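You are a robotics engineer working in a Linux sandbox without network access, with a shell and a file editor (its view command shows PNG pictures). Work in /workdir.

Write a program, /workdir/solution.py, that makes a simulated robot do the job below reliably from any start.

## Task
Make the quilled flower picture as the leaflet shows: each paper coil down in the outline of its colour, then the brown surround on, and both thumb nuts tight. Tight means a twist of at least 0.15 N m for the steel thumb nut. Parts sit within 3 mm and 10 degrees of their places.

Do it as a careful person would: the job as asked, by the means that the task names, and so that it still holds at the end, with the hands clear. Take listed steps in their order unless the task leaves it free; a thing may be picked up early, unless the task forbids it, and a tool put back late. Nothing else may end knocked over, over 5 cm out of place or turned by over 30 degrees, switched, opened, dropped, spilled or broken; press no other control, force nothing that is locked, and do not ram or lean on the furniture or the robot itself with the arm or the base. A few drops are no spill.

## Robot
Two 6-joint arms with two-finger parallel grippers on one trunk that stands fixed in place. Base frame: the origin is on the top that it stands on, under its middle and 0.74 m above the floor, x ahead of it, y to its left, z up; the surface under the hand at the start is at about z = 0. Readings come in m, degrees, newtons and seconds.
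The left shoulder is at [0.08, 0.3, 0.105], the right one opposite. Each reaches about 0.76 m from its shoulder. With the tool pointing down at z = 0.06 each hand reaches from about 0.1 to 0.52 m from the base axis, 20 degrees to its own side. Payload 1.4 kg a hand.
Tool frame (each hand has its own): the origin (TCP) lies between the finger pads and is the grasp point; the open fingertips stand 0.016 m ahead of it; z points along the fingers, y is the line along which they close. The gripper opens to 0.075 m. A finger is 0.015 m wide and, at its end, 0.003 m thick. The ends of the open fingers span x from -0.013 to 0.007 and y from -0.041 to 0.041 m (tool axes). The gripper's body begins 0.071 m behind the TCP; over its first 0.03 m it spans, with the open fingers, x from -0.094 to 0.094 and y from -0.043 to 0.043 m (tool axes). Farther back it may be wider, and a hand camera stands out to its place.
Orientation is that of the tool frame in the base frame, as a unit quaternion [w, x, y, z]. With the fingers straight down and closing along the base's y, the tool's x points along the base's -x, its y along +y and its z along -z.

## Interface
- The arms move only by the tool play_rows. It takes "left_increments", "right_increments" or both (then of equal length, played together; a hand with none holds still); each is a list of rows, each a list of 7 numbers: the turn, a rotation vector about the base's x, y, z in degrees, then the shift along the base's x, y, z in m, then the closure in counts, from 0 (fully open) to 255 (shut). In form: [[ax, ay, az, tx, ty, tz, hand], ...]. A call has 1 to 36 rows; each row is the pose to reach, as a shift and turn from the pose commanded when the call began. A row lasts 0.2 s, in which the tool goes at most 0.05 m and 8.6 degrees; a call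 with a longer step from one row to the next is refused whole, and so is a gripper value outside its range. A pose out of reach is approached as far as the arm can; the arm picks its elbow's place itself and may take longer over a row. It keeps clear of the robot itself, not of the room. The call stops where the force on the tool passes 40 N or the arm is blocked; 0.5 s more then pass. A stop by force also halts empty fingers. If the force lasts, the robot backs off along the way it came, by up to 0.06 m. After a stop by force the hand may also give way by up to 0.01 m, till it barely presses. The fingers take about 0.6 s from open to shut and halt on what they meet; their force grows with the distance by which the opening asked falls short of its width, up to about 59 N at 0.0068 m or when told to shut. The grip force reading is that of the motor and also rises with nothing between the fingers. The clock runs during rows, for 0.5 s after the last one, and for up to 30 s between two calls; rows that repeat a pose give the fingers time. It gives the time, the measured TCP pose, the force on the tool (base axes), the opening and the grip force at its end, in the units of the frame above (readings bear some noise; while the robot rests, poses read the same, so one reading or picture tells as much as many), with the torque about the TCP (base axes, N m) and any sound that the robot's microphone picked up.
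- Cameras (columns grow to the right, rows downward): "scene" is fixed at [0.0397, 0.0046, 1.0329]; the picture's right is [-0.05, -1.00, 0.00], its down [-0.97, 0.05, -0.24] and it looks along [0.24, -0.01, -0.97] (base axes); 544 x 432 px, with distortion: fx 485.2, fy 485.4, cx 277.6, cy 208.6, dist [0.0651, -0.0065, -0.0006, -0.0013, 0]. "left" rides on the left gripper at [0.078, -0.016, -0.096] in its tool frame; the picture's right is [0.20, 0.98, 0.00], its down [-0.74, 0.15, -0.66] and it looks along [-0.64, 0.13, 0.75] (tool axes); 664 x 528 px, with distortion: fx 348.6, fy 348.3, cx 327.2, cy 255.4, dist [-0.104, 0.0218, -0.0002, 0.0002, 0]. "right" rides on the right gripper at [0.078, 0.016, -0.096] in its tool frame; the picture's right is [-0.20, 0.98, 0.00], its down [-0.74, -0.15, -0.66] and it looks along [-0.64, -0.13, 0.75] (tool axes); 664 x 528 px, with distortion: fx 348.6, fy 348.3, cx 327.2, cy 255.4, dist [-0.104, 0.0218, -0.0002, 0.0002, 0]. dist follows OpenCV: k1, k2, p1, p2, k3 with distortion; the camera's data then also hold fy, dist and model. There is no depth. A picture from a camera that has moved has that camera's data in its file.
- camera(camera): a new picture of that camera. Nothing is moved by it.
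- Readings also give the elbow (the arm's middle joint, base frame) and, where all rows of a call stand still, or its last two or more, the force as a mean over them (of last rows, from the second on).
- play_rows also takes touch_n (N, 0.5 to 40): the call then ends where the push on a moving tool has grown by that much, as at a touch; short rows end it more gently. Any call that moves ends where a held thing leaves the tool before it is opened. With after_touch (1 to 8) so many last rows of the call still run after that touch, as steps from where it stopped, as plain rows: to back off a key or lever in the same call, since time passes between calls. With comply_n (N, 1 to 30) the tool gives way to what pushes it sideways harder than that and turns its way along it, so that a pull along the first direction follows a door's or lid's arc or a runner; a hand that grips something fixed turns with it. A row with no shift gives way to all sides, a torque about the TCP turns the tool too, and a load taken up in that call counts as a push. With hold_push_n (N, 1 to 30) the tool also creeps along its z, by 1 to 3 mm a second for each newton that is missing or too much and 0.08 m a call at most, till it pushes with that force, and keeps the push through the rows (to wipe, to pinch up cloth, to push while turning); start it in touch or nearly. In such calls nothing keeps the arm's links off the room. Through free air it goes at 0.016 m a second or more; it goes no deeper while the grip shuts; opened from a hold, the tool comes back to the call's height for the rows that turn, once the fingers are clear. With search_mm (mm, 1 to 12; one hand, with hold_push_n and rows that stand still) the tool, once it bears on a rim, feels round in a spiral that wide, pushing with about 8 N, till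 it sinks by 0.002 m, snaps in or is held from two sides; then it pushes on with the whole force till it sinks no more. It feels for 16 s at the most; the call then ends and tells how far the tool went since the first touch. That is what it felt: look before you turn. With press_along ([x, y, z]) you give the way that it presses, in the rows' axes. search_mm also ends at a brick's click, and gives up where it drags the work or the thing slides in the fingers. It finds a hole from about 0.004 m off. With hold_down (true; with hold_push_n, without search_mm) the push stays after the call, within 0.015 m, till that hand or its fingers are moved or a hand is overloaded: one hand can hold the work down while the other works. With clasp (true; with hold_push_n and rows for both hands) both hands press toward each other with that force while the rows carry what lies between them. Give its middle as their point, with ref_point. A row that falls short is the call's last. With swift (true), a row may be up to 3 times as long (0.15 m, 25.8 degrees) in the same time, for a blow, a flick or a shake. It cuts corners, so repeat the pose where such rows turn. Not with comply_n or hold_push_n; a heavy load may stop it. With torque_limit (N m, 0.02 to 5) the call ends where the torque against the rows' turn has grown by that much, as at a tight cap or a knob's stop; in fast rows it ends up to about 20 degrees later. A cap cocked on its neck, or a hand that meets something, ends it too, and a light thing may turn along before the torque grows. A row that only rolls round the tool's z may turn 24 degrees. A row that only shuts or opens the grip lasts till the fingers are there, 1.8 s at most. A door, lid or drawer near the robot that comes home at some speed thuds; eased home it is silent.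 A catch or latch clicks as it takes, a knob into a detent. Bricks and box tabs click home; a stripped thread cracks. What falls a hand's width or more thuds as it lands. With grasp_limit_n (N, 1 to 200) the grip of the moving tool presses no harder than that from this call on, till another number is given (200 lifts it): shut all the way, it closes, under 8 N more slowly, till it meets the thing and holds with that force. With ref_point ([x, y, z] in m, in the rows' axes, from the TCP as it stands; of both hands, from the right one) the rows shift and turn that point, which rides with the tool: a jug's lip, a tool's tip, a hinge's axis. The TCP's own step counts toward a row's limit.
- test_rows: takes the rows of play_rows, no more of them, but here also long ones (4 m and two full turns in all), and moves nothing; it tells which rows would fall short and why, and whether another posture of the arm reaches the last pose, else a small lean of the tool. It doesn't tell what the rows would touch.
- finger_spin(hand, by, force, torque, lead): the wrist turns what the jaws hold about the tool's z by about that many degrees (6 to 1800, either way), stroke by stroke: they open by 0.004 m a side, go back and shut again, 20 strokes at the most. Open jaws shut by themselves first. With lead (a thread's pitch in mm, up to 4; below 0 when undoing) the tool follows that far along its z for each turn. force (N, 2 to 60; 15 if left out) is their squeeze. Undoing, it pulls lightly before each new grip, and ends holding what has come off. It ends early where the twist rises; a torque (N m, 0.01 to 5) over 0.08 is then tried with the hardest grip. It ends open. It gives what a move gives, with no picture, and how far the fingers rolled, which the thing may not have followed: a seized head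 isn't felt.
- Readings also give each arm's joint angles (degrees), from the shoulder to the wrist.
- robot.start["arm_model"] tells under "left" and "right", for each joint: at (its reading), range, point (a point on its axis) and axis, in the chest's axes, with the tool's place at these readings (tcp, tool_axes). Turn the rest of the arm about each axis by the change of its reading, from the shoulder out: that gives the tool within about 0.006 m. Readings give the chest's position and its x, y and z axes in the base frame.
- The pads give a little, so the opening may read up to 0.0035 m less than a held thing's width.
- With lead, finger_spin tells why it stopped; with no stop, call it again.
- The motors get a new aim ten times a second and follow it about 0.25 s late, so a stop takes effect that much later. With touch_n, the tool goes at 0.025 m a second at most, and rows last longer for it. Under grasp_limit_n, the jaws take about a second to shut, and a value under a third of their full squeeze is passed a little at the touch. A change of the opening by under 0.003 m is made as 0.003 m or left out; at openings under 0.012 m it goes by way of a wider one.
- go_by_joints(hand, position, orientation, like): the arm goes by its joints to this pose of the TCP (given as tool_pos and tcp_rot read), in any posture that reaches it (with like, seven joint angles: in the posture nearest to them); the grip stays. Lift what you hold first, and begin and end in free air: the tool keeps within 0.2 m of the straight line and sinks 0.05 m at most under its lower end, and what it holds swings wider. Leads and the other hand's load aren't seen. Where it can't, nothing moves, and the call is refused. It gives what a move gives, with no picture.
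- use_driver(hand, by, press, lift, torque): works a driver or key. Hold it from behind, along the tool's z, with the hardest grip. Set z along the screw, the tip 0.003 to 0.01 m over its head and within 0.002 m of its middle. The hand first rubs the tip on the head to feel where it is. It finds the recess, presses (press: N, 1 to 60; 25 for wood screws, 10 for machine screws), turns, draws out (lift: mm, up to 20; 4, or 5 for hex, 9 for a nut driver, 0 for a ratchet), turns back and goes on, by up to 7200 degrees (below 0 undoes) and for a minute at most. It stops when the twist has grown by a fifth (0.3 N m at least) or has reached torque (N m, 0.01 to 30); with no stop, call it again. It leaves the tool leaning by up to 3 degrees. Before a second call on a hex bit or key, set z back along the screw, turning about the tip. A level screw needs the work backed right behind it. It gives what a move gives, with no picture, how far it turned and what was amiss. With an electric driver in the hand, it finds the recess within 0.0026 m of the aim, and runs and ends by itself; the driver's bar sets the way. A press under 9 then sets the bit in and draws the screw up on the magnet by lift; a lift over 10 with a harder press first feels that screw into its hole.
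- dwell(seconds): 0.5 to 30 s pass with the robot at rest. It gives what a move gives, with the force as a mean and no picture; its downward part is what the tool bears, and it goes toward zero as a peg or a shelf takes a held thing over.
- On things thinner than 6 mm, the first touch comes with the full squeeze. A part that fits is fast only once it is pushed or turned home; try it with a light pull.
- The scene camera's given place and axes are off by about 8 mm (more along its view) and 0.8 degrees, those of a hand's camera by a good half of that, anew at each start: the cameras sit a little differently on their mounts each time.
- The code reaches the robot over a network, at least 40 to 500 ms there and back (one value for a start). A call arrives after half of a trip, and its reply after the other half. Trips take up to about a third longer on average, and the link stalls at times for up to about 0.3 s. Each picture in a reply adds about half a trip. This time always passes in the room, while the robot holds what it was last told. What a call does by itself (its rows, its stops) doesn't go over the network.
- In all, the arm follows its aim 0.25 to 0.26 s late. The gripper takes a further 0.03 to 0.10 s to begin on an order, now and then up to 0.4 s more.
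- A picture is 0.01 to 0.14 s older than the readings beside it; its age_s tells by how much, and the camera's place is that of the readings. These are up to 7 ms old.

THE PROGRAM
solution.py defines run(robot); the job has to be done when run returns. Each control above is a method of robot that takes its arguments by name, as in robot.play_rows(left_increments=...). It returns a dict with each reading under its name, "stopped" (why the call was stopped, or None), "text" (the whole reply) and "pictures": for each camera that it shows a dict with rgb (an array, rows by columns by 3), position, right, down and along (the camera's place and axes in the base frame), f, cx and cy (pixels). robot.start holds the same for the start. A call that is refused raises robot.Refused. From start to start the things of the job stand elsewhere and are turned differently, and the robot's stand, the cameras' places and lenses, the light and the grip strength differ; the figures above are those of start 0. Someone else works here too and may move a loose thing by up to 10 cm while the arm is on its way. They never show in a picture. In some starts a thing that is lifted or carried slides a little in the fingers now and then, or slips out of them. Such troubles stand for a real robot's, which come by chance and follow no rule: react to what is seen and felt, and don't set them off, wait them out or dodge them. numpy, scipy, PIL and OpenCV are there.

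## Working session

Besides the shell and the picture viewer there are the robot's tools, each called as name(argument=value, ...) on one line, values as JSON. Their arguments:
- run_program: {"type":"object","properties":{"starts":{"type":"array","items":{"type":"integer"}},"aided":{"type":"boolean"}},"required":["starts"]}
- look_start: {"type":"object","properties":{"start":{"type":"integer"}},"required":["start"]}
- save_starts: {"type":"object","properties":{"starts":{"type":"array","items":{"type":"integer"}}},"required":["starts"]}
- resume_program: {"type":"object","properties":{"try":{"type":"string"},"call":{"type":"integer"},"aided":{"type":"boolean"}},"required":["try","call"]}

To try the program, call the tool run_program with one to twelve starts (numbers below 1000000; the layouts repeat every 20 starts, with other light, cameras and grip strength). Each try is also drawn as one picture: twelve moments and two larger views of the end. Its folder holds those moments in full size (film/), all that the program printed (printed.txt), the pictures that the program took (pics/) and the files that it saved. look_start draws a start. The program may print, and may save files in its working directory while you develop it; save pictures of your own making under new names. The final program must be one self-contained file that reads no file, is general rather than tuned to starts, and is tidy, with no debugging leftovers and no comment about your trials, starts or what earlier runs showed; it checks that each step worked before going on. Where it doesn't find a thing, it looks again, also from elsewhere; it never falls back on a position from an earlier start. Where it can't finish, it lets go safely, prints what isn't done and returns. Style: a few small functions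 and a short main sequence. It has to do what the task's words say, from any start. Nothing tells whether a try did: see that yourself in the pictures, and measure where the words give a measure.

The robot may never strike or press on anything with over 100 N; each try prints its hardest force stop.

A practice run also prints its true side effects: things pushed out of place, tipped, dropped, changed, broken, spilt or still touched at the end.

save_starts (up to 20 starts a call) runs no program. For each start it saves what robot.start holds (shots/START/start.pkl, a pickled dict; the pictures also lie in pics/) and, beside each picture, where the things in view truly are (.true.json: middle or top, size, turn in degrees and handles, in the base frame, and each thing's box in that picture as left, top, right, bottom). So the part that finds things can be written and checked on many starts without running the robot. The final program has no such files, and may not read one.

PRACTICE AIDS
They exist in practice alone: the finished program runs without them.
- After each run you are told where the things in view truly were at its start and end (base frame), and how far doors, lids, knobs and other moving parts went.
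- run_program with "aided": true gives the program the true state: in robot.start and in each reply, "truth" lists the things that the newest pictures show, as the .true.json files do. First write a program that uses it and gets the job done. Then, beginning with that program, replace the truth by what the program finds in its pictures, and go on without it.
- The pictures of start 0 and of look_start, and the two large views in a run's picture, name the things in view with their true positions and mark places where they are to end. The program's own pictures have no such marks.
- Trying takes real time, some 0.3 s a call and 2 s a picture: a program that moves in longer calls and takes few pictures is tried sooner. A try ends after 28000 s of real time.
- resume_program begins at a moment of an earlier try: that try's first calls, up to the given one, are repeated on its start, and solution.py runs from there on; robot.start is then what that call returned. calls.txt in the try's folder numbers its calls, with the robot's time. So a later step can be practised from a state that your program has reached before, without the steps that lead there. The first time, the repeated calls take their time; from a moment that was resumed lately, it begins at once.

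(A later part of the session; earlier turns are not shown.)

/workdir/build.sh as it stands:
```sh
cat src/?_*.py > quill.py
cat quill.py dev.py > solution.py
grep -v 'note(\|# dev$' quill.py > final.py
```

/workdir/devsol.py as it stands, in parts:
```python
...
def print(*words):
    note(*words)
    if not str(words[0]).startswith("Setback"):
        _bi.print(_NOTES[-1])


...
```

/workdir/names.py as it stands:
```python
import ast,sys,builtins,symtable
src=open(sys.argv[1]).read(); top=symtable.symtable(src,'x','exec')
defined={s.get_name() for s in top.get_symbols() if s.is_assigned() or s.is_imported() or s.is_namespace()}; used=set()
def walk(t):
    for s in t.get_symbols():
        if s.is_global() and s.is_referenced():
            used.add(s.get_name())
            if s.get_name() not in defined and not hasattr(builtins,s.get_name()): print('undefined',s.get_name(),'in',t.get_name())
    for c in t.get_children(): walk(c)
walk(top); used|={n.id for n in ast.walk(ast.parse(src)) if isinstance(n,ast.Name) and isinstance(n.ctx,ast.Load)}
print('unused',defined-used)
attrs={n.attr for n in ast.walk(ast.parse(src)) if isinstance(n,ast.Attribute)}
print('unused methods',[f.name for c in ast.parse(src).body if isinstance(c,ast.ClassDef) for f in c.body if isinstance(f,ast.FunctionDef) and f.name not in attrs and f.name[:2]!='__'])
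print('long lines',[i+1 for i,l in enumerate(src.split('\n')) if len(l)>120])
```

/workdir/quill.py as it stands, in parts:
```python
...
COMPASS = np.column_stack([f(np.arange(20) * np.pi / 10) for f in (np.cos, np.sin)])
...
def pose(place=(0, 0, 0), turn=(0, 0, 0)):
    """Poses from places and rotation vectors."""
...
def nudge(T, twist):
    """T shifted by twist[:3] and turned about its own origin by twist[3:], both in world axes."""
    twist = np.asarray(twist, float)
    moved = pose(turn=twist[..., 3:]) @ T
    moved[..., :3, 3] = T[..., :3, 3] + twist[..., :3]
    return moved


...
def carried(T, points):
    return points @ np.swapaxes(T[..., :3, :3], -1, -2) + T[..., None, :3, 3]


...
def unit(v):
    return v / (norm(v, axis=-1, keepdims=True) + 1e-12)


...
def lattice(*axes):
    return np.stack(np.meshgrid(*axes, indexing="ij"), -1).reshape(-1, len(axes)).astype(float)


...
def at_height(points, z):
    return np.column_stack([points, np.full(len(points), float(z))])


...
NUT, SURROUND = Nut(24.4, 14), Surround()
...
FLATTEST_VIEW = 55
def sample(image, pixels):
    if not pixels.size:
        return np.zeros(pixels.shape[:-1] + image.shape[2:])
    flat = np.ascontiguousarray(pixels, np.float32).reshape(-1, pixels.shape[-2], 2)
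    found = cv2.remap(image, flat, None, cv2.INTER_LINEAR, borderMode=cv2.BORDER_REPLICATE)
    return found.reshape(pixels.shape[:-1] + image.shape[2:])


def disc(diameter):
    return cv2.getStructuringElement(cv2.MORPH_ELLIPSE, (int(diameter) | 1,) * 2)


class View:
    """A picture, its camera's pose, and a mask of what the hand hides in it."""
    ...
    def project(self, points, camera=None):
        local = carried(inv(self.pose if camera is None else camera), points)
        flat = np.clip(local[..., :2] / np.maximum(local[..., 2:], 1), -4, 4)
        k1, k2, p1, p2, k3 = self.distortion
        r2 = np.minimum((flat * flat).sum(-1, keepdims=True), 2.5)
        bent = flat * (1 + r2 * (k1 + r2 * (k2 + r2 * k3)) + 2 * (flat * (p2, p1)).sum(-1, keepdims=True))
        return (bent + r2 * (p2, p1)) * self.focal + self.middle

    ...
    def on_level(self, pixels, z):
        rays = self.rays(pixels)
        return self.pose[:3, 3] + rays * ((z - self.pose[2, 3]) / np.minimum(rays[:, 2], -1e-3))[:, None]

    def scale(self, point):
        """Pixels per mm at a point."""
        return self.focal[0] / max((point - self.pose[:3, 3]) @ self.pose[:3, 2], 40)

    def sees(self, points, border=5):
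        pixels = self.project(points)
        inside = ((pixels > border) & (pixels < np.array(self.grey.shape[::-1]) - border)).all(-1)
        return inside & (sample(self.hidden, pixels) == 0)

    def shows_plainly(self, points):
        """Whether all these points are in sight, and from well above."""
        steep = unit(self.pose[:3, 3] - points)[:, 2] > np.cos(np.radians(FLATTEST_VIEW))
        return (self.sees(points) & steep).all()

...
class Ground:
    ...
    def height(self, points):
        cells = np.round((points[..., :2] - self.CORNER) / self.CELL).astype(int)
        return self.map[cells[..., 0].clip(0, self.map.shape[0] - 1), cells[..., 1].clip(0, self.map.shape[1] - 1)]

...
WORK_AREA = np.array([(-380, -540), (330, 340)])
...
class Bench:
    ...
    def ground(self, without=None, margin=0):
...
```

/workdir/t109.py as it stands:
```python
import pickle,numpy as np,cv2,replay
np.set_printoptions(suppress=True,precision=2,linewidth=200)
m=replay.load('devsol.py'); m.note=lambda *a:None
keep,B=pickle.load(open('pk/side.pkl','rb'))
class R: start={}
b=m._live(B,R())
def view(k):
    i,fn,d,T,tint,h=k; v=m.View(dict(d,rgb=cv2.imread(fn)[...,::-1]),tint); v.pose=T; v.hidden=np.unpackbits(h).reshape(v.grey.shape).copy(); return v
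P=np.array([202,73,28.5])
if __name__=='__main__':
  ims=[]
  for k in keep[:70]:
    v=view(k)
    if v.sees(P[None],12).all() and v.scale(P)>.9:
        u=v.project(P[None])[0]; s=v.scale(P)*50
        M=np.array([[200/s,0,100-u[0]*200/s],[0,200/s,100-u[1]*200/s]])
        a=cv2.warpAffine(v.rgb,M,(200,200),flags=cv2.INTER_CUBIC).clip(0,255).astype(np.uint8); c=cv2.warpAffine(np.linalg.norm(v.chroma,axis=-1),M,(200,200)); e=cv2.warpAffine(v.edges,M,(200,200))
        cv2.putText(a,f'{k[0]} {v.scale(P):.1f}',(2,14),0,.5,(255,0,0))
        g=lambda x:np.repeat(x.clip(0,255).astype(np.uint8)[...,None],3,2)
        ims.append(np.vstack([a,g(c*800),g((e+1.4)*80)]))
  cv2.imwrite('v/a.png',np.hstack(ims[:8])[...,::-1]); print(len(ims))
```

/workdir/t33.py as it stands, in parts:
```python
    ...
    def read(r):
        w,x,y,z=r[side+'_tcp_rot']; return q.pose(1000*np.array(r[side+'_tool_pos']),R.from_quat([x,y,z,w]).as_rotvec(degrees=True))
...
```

View /workdir/v/a.png

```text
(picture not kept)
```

```bash
cd /workdir && cat src/f_plan.py; sed -n 110,222p src/a_geometry.py
```

```text
# ---------------------------------------------------------------- planning grasps

PLAY, HOVER, RUN_UP, ROLL, AWKWARD = 12, 13, 22, (40, -32), 60
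Grasps = namedtuple("Grasps", "tools width costs rolls")
Move = namedtuple("Move", "cost arm tool width release final")


def effort(arm, tools, ground, opening):
    """How awkward tool poses are for an arm; infinite where it can't reach or the hand would hit something."""
    costs = np.full(tools.shape[:-2], np.inf)
    likely = joints_for(inv(arm.root) @ tools)[1] > -12
    likely[likely] = ground.clearance(tools[likely], hand(opening)) > .5
    if likely.any():
        room = arm.solve(tools[likely])[2]
        costs[likely] = np.where(room > 2.5, np.maximum(0, 12 - room), np.inf)
    for end in arm.dead_ends:
        costs += 100 * near(tools, end, 35, 25)
    return costs + np.maximum(0, 250 - norm((tools - arm.neighbour)[..., :2, 3], axis=-1))


def picking_effort(arm, tools, ground, width):
    """The effort of grasps together with the way to them; the jaws must find nothing else in their way."""
    jaws = np.vstack([finger(side, width) for side in (1, -1)])
    costs = effort(arm, np.array([tools, tools @ pose(-RUN_UP * Z)]), ground, width + PLAY).max(0)
    return np.where(ground.clearance(tools, jaws) > .5, costs, np.inf)


def grasps(thing, turn, tilts, floor):
    """Tool poses, in the thing's frame, that pinch it with level jaws, floor mm above its lowest point.

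    At turn 0 the jaws close across a flat thing, or on the faces of one that lies on its side or is round and
    leans. A positive tilt lowers the camera."""
    across = thing.pose[:3, 2 if off_level(thing.pose) >= 50 or thing.shape.round else 1]
    headings = np.degrees(np.arctan2(across[1], across[0])) + turn + np.array([-90, 90])
    if thing.shape.round and off_level(thing.pose) < 15:
        headings = np.arange(0, 360, 20)
    choices = lattice(headings, tilts)
    tools = about(Z, choices[:, 0]) @ DOWN @ about(Y, -choices[:, 1]) @ pose((1, 0, 5 - TIP))
    spans = tools[:, :3, 1] @ (thing.corners - thing.pose[:3, 3]).T
    touching = [np.exp(side - side.max(1, keepdims=True)) for side in (spans, -spans)]
    places = sum(weights @ thing.corners / weights.sum(1, keepdims=True) for weights in touching) / 2
    places[:, 2] = thing.corners[:, 2].min() + floor - carried(tools, finger(1, 0))[..., 2].min(1)
    return Grasps(inv(thing.pose) @ pose(places) @ tools, np.ptp(spans, axis=1).max(), .2 * np.abs(choices[:, 1]),
                  np.zeros(len(tools)))


def carrying_grasps(thing):
    """All grasps that will do to move a thing somewhere else."""
    turns = {0: 0, 90: 8, 14: 12, -14: 12, 78: 14, 102: 14, 66: 20, 114: 20}
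    if thing.shape.round and off_level(thing.pose) < 75:
        turns = {90: 0} if off_level(thing.pose) < 15 else {90: 0, 78: 8, 102: 8, 60: 20, 120: 20, 30: 50, 150: 50}
    sets = [(grasps(thing, turn, range(-30, 41, 10), floor), cost + floor)
            for turn, cost in turns.items() for floor in (3, 7, 10.5, 13)]
    return [found._replace(costs=found.costs + cost) for found, cost in sets]


def useful_grasps(thing):
    """The grasps that bring a thing on: into its place if it is upright, else a quarter roll toward that."""
    if thing.upright:
        found = grasps(thing, 0, thing.shape.tilts, thing.shape.floor)
        return found._replace(costs=3 * found.costs)
    found = grasps(thing, 90, ROLL, 3)
    rolls = np.resize([ROLL[0] - ROLL[1], ROLL[1] - ROLL[0]], len(found.tools))
    after = slant(thing.pose @ found.tools @ about(Y, rolls) @ inv(found.tools))
    return found._replace(costs=np.where(after < slant(thing.pose) - 40, 8 * (rolls < 0), np.inf), rolls=rolls)


def ending_efforts(bench, arm, thing, found, goals):
    """For each grasp and goal, the effort of letting the thing go there."""
    if not thing.upright:
        return np.zeros((len(found.tools), 1))
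    tools = goals @ found.tools[:, None]
    costs = effort(arm, raised(tools, np.reshape((0, thing.shape.depth + HOVER), (2, 1, 1))), bench.ground(thing),
                   found.width + 7)
    return costs.max(0) + .03 * np.abs(arm.solve(tools)[1][..., 5])


def easiest(bench, arm, goal):
    """The goal, turned a little if the load is round and the arm then gets there more easily."""
    thing = arm.load
    turns = thing.shape.round * np.arange(-24, 25, 4)
    goals, found = goal @ about(Z, turns), Grasps(inv(thing.held)[None], thing.shape.width, 0, 0)
    return goals[(np.minimum(ending_efforts(bench, arm, thing, found, goals), AWKWARD) + .1 * np.abs(turns)).argmin()]


def free_spots(bench, ground):
    """Level places with room round them, those near both arms first."""
    spots = at_height(lattice(np.arange(-230, 190, 15), np.arange(-330, 200, 15)), 0)
    spots[:, 2] = ground.height(spots)
    inner, outer = (ground.height(spots[:, None] + at_height(np.vstack([r * COMPASS for r in radii]), 0)) - spots[:, 2:]
                    for radii in ((8, 16, 24), (32, 42)))
    spots = spots[(np.abs(inner).max(1) == 0) & (outer.max(1) <= 12) & (spots[:, 2] <= PANEL_TOP)]
    spots = spots[np.argsort(norm(spots - carried(bench.base, np.array([(260, 0, 0)])), axis=1))]
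    chosen = []
    for spot in spots:
        if len(chosen) < 30 and all(norm(spot - other) > 35 for other in chosen):
            chosen.append(spot)
    return np.array(chosen)


def best_set_down(bench, arm, thing, grasp, width, roll, goals):
    """Where and how to put a thing down, rolled in the hand, so that the step after is easy: cost and pose."""
    ground = bench.ground(thing, 2)
    spots, yaws = free_spots(bench, ground), about(Z, np.arange(0, 360, 30))

    def laid(angle):
        T = thing.pose @ grasp @ about(Y, angle) @ inv(grasp)
        T[:3, 3] = 0
        return (pose(spots)[:, None] @ yaws @ resting(thing.shape, T, .5)).reshape(-1, 4, 4)

    releases, rests = laid(roll), laid(90 * np.sign(roll))
    costs = effort(arm, releases @ grasp, ground, width + PLAY)
    costs += np.repeat(.15 * np.arange(len(spots)) + 4 * (spots[:, 2] == 0), len(yaws))
    usable = np.argsort(costs)[:min(200, np.isfinite(costs).sum())]
    if not len(usable):
        return np.inf, None
    then = Thing(thing.colour, rests[usable[0]])
    found, outlook = useful_grasps(then), np.full(len(usable), 60.)
    for other in bench.arms:
        ends = found.costs + ending_efforts(bench, other, then, found, goals).min(1)
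        best = np.argsort(ends, kind="stable")[:6]
        starts = picking_effort(other, rests[usable, None] @ found.tools[best], ground, found.width + 4)
        outlook = np.minimum(outlook, (1.5 * starts + ends[best]).min(1) + 2 * (other is not arm))
    costs = costs[usable] + outlook
    return costs.min(), releases[usable[costs.argmin()]]


def ranked_picks(bench, thing, sets):
    """The grasps that some arm can take, the easiest first."""
    ground, picks = bench.ground(thing, 2), []
    for arm in bench.arms:
        for found in sets:
            tools = thing.pose @ found.tools
            way = np.minimum(.1 * np.abs(gap(arm.tool, tools)).sum(1), 8) + 3 * arm.parked
            costs = found.costs + way + picking_effort(arm, tools, ground, found.width)
            picks += [(costs[i], arm, found, i) for i in np.flatnonzero(costs < np.inf)]
    return sorted(picks, key=lambda pick: pick[0])


def plan(bench, thing, goal):
    """The best next move: straight to a goal if possible, else a roll, else a carry to a better spot."""
    goals = goal @ about(Z, thing.shape.twists)
    useful, moves = useful_grasps(thing), []
    level = not 8 < off_level(thing.pose) < 82
    picks = [pick for pick in ranked_picks(bench, thing, [useful]) if level and pick[0] < AWKWARD]
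    if thing.upright:
        ends = {arm: ending_efforts(bench, arm, thing, useful, goals) for arm in bench.arms}
        moves = [Move(cost + ends[arm][i].min(), arm, thing.pose @ useful.tools[i], useful.width,
                      goals[ends[arm][i].argmin()], True) for cost, arm, _, i in picks]
        picks = []
    for _ in range(2):
        for cost, arm, found, i in picks[:4]:
            more, release = best_set_down(bench, arm, thing, found.tools[i], found.width, found.rolls[i], goals)
            moves.append(Move(cost + more + 40, arm, thing.pose @ found.tools[i], found.width, release, False))
        best = min(moves, key=lambda move: move.cost, default=None)
        if best and best.cost < np.inf:
            return best
        picks = ranked_picks(bench, thing, carrying_grasps(thing))
    raise Setback(f"the {thing.colour} part can't be grasped")




# ---------------------------------------------------------------- the things of the job

STEP, BRIGHT_LINE, DARK_LINE = (-1, 0, 1), (-.5, 1, -.5), (.5, -1, .5)
HARDEST = 200


def edge(curve, kind, spacing, side=None, flank=0.1):
    """Marks along a curve: a point, one a little ahead, one to the (brighter) side, and the kind."""
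    curve = np.asarray(curve, float)
    run = np.r_[0, np.cumsum(norm(np.diff(curve, axis=0), axis=1))]
    count = max(1, round(run[-1] / spacing))
    stops = (np.arange(count) + .5) * run[-1] / count
    here, ahead = (np.column_stack([np.interp(stops + d, run, c) for c in curve.T]) for d in (0, .2))
    across = unit(np.cross(Z, ahead - here)) if side is None else np.asarray(side)
    return np.stack([here, ahead, here + flank * across, np.tile(kind, (count, 1))], 1)


def dark_disc(centre, radius, z, spacing=.5):
    return edge(closed(at_height(centre + radius * COMPASS[::-1], z)), STEP, spacing)


class Shape:
    """A prism along z whose outline may be pointed at its -x and +x ends; a coil unless said otherwise."""
    handle = np.zeros(3)    # the point that comes between the jaws
    force = 8               # the grip, in N
    floor = 9.5             # how far over its underside the fingertips stay
    depth = 7               # how far it sinks into its place
    slack = 3.2             # how far it may stay off its aim without having caught on something
    clear = .55             # the score with which its face counts as seen

    def __init__(self, length, width, height, points=(.5, .5), turns=0, phase=0, inset=.47, tilts=(-10, 0, 10, 20)):
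        """turns, phase and inset describe its spiral; tilts are the hand's leans for setting it into its place."""
        self.length, self.width, self.height, self.points = length, width, height, points
        self.turns, self.phase, self.inset, self.tilts = turns, phase, inset, tilts
        self.round = length == width
        self.belly = length / 2 * (points[0] - points[1]) / sum(points)
        self.twists = np.arange(0, 360, 30 if self.round else 180 if points[0] == points[1] else 360)
        ring = self.outline(np.arange(24) * np.pi / 12)
        self.corners = np.vstack([at_height(ring, -height / 2), at_height(ring, height / 2)])
        self.parts = [self.corners]
        self.feet = self.corners[:24]

    def outline(self, t, inset=0.0):
        a, b = self.points
        bulge = ((1 + np.cos(t)) * (a + b) / (2 * a)) ** a * ((1 - np.cos(t)) * (a + b) / (2 * b)) ** b
        return np.column_stack([(self.length / 2 - inset) * np.cos(t),
                                (self.width / 2 - inset) * np.sign(np.sin(t)) * bulge])

    def rim(self, offset):
        """The 14-sided wall that stands round a coil on the panel."""
        corners = self.outline(np.arange(14) * np.pi / 7)
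        normals = unit(np.roll(corners, -1, 0) - corners)[:, ::-1] * (1, -1)
        mitres = unit(normals + np.roll(normals, 1, 0))
        return corners + offset * mitres / (mitres * normals).sum(1, keepdims=True)

    def face(self, side):
        """Marks along the spiral of the upper (1) or lower (-1) face."""
        t = np.linspace(.6, self.turns - .4, 400)
        spiral = self.outline(self.phase + 2 * np.pi * t, self.inset) * (.06 + .94 * t / self.turns)[:, None]
        return edge(at_height(spiral, side * self.height / 2), BRIGHT_LINE, self.width / 20, flank=.9)


class Nut(Shape):
    force, floor, depth, clear = HARDEST, 4, 6, .62

    def __init__(self, diameter, height):
        super().__init__(diameter, diameter, height)
        self.feet = at_height(3 * COMPASS, -height / 2)

    def face(self, side):
        """Marks round the hole and round the face, for a picture of edge strength."""
        z = side * self.height / 2
        return np.vstack([edge(at_height(closed(radius * COMPASS), z), BRIGHT_LINE, spacing, flank=1)
                          for radius, spacing in ((3.2, .6), (12, 1.2))])


BOARD_TOP, BATTEN_TOP, PANEL_TOP, RIM_TOP, SURROUND_TOP, STUD_TOP = 16, 24, 28, 35, 40, 52
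BOARD, PANEL = rectangle(-120, 210, -400, 400), rectangle(-105, 105, -115, 115)
WINDOW = rectangle(-89, 89, -91, 91)
STUDS = np.array([(0, 103.), (0, -103.)])


class Surround:
    """The brown frame; it is held by a side bar, across the first of its two holes."""
    feet = at_height(STUDS, -6)
    handle, force, width, round, slack, clear = at_height(STUDS, 0)[0], HARDEST, 24, False, 3.8, .5
    parts = [np.vstack([at_height(rectangle(*bar), z) for z in (-6, 6)]) for bar in
             ((-105, -89, -115, 115), (89, 105, -115, 115), (-105, 105, -115, -91), (-105, 105, 91, 115))]
    corners = at_height(np.vstack([lattice((-97, 97), np.arange(-108, 109, 6)),
                                   lattice(np.r_[-94:-9:6, 10:95:6], (-103, 103))]), -6)


CENTRE = Shape(24, 24, 17, turns=4)
PETAL = Shape(40, 24, 17, (.835, .477), turns=4, phase=np.pi, inset=.85)
LEAF = Shape(46, 18, 17, (.58, .58), turns=3, inset=.4)
BUD = Shape(18, 18, 17, turns=3, tilts=(0,))
NUT, SURROUND = Nut(24.4, 14), Surround()
SHAPES = dict(yellow=CENTRE, orange=PETAL, red=PETAL, blue=PETAL, purple=PETAL, pink=PETAL,
              green=LEAF, teal=BUD, steel=NUT, brown=SURROUND)


class Place:
    """Where a part belongs on the panel."""

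    def __init__(self, colour, x, y, yaw=0.0, out=0.0, foot=PANEL_TOP):
        self.colour, self.shape = colour, SHAPES[colour]
        self.pose = pose((x, y, foot + self.shape.height / 2), yaw * Z) @ pose(out * X)


FLOWER = [Place("yellow", 20, 0, 90),
          Place("orange", 20, 0, -72, 41.5), Place("red", 20, 0, 0, 41.5), Place("blue", 20, 0, 72, 41.5),
```

```bash
cd /workdir && cat > rim2.py <<'E'
def nut_edges():
    """A nut's edges: points, the way they run, and the normals of the two faces that meet there."""
    out, along = at_height(COMPASS, 0), at_height(COMPASS[:, ::-1] * (-1, 1), 0)
    up = np.tile(Z, (len(out), 1))
    rings = [(12.2 * out + TOP * Z, along, out, up), (12.2 * out + UNDER * Z, along, out, -up), (COLLAR * out - 7 * Z, along, out, -up)]
    knurl = [(12.2 * out + z * Z, up, out, out) for z in (0, 4)]
    holes = [((3.2 * out + 7 * side * Z), along, side * up, side * up) for side in (1, -1)]
    return np.hstack(rings + knurl + holes)
TOP,UNDER,COLLAR=7,-3,8

def grain(view):
    slope = cv2.Sobel(view.grey, -1, 1, 0) + 1j * cv2.Sobel(view.grey, -1, 0, 1)
    doubled = -slope ** 2
    parts = cv2.GaussianBlur(np.dstack([doubled.real, doubled.imag, np.abs(doubled)]), (0, 0), BLUR)
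    return parts[..., :2] / (parts[..., 2:] + SOFT) * (view.vividness < .6)[..., None]
BLUR,SOFT=1.,.05

def rim_scores(view, field, T, full=False):
    points, runs, *normals = nut_edges()
    eyes = (inv(T) @ view.pose)[:, None, :3, 3] - points
    shown = np.max([(eyes * normal).sum(-1) for normal in normals], 0) > 0
    pixels, ahead = (view.project(carried(T, points + step * runs)) for step in (0, .2))
    x, y = np.moveaxis(unit(ahead - pixels), -1, 0)
    match = (sample(field, pixels) * np.dstack([x * x - y * y, 2 * x * y])).sum(-1)
    n=len(COMPASS)
    groups=(match*shown).reshape(len(T),-1,n).sum(2)/np.maximum(1,shown.reshape(len(T),-1,n).sum(2))
    if full: return groups
    g=np.column_stack([groups[:,:3],groups[:,3:5].mean(1)])
    return (g.mean(1)+g.min(1))/2

def nut_on_rim(view, ground, centre, radius, debug=None):
    field = grain(view).astype(np.float32)
    xs, ys = (np.arange(-r, r, 4.) + c for c, r in zip(centre[:2], np.broadcast_to(radius, 2)))
    spots = at_height(lattice(xs, ys), 0).reshape(len(xs), len(ys), 3)
    spots[..., 2] = ground.height(spots) + NUT.width / 2
    size = round(20 * view.scale(view.on_level(view.middle * (1, .5), 25)[0]))
    mixed = cv2.blur(norm(field, axis=-1), (size, size)) - norm(cv2.blur(field, (size, size)), axis=-1)
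    busy = sample(mixed, view.project(spots)) * view.shows_plainly(spots + 10 * np.vstack([AXES, -AXES])[:, None, None]).all(0) * (spots[..., 2] < 60)
    peaks = (busy == cv2.dilate(busy, disc(5))) & (busy > .05)
    best = 0, None
    for spot in spots[peaks][np.argsort(-busy[peaks])[:10]]:
        T = pose(spot, 90 * Y)
        for shift, turn in (np.arange(-9, 9.1, 1.5), np.arange(0, 360, 15)), (np.arange(-1.5, 1.6, .5), np.arange(-12, 13, 3)):
            poses = nudge(T, lattice(shift, shift, [0], [0], [0], turn))
            scores = rim_scores(view, field, poses)
            T = poses[scores.argmax()]
        if debug is not None: debug.append((scores.max(), T, rim_scores(view,field,T[None],True)[0]))
        best = max(best, (scores.max(), T), key=lambda found: found[0])
    return best
def _sp(self, points):
    steep = unit(self.pose[:3, 3] - points)[..., 2] > np.cos(np.radians(FLATTEST_VIEW))
    return self.sees(points) & steep
View.shows_plainly=_sp
E
cat > t113.py <<'E'
from t109 import *
import time,sys
exec(open('rim2.py').read(),vars(m))
for a in sys.argv[1:]: exec(a,vars(m))
g=b.ground(); t0=time.time()
for k in keep[:33]:
    v=view(k); d=[]; m.nut_on_rim(v,g,m.WORK_AREA.mean(0),np.ptp(m.WORK_AREA,axis=0)/2,d)
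    near=[x for x in d if np.linalg.norm(x[1][:3,3]-P)<15]; far=[x for x in d if np.linalg.norm(x[1][:3,3]-P)>=15]
    s=f"{k[0]} "
    if near:
        x=max(near,key=lambda x:x[0]); s+=f"TRUE {x[0]:.2f} sc{v.scale(P):.1f} {x[2]} {x[1][:3,3].round(1)} ax {np.degrees(np.arctan2(x[1][1,2],x[1][0,2])):.0f} "
    if far:
        x=max(far,key=lambda x:x[0])
        if x[0]>.3 or near: s+=f"false {x[0]:.2f} {x[2]} {x[1][:3,3].round()}"
    if len(s)>5: print(s)
print(time.time()-t0)
E
python t113.py
```

```text
742 false 0.30 [ 0.32  0.51  0.5   0.18  0.25 -0.    0.  ] [ 101. -196.   28.]
744 false 0.35 [0.31 0.4  0.52 0.24 0.52 0.29 0.  ] [-19. -34.  57.]
747 false 0.32 [ 0.31  0.36  0.3   0.43  0.33 -0.01  0.  ] [  76. -210.   28.]
750 TRUE 0.34 sc2.1 [0.32 0.28 0.33 0.63 0.66 0.   0.22] [202.5  73.   28.2] ax 72 false 0.30 [ 0.39  0.21  0.26  0.75  0.67 -0.    0.  ] [224.  80.  12.]
754 false 0.39 [0.37 0.36 0.46 0.37 0.65 0.31 0.  ] [-18. -34.  57.]
757 false 0.34 [0.35 0.32 0.35 0.43 0.34 0.01 0.  ] [  76. -210.   28.]
759 false 0.36 [0.32 0.32 0.37 0.61 0.55 0.07 0.  ] [136. -11.  28.]
761 false 0.43 [ 0.38  0.55  0.63  0.36  0.38 -0.08  0.  ] [ -2. 103.  52.]
765 TRUE 0.37 sc1.6 [0.36 0.4  0.32 0.59 0.59 0.   0.13] [202.5  73.   28.2] ax 75 false 0.34 [0.3  0.27 0.34 0.71 0.69 0.08 0.  ] [222.  80.  12.]
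769 false 0.32 [0.27 0.45 0.48 0.32 0.21 0.05 0.  ] [  -4. -100.   52.]
777 false 0.35 [0.32 0.35 0.49 0.35 0.29 0.05 0.  ] [  22. -171.   28.]
783 false 0.31 [ 0.29  0.3   0.51  0.17  0.37 -0.02  0.  ] [ 100. -116.   28.]
791 false 0.31 [ 0.3   0.34  0.37  0.27  0.31 -0.02  0.  ] [ 186. -390.   28.]
794 false 0.31 [0.22 0.44 0.69 0.18 0.27 0.06 0.  ] [62. 30. 40.]
796 false 0.37 [0.69 0.62 0.33 0.26 0.26 0.   0.5 ] [-100.  192.   28.]
800 TRUE 0.27 sc1.6 [0.42 0.26 0.19 0.45 0.67 0.   0.  ] [202.   73.   28.2] ax 72 false 0.26 [0.29 0.3  0.18 0.53 0.63 0.   0.  ] [218.  67.  12.]
808 false 0.30 [0.29 0.43 0.56 0.22 0.25 0.03 0.  ] [ 80. 346.  36.]
812 false 0.38 [0.31 0.43 0.48 0.46 0.69 0.22 0.  ] [-18. -35.  57.]
67.92082500457764
```

```bash
cd /workdir && sh build.sh && python names.py final.py && cp final.py final_v2.py && rm -rf src_v11 && cp -r src src_v11 && tail -5 solution.py
```

```text
unused set()
unused methods []
long lines []
    finally:
        print("cpu", round(_time.process_time() - t0), "robot time", [r["time"] for _, _, r in _P.log if isinstance(r, dict) and "time" in r][-1])
        if type(robot).__name__ != "Replay":
            _pickle.dump(_P.log, open("log.pkl", "wb"))
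            open("notes.txt", "w").write("\n".join(_NOTES) + "\n")
```

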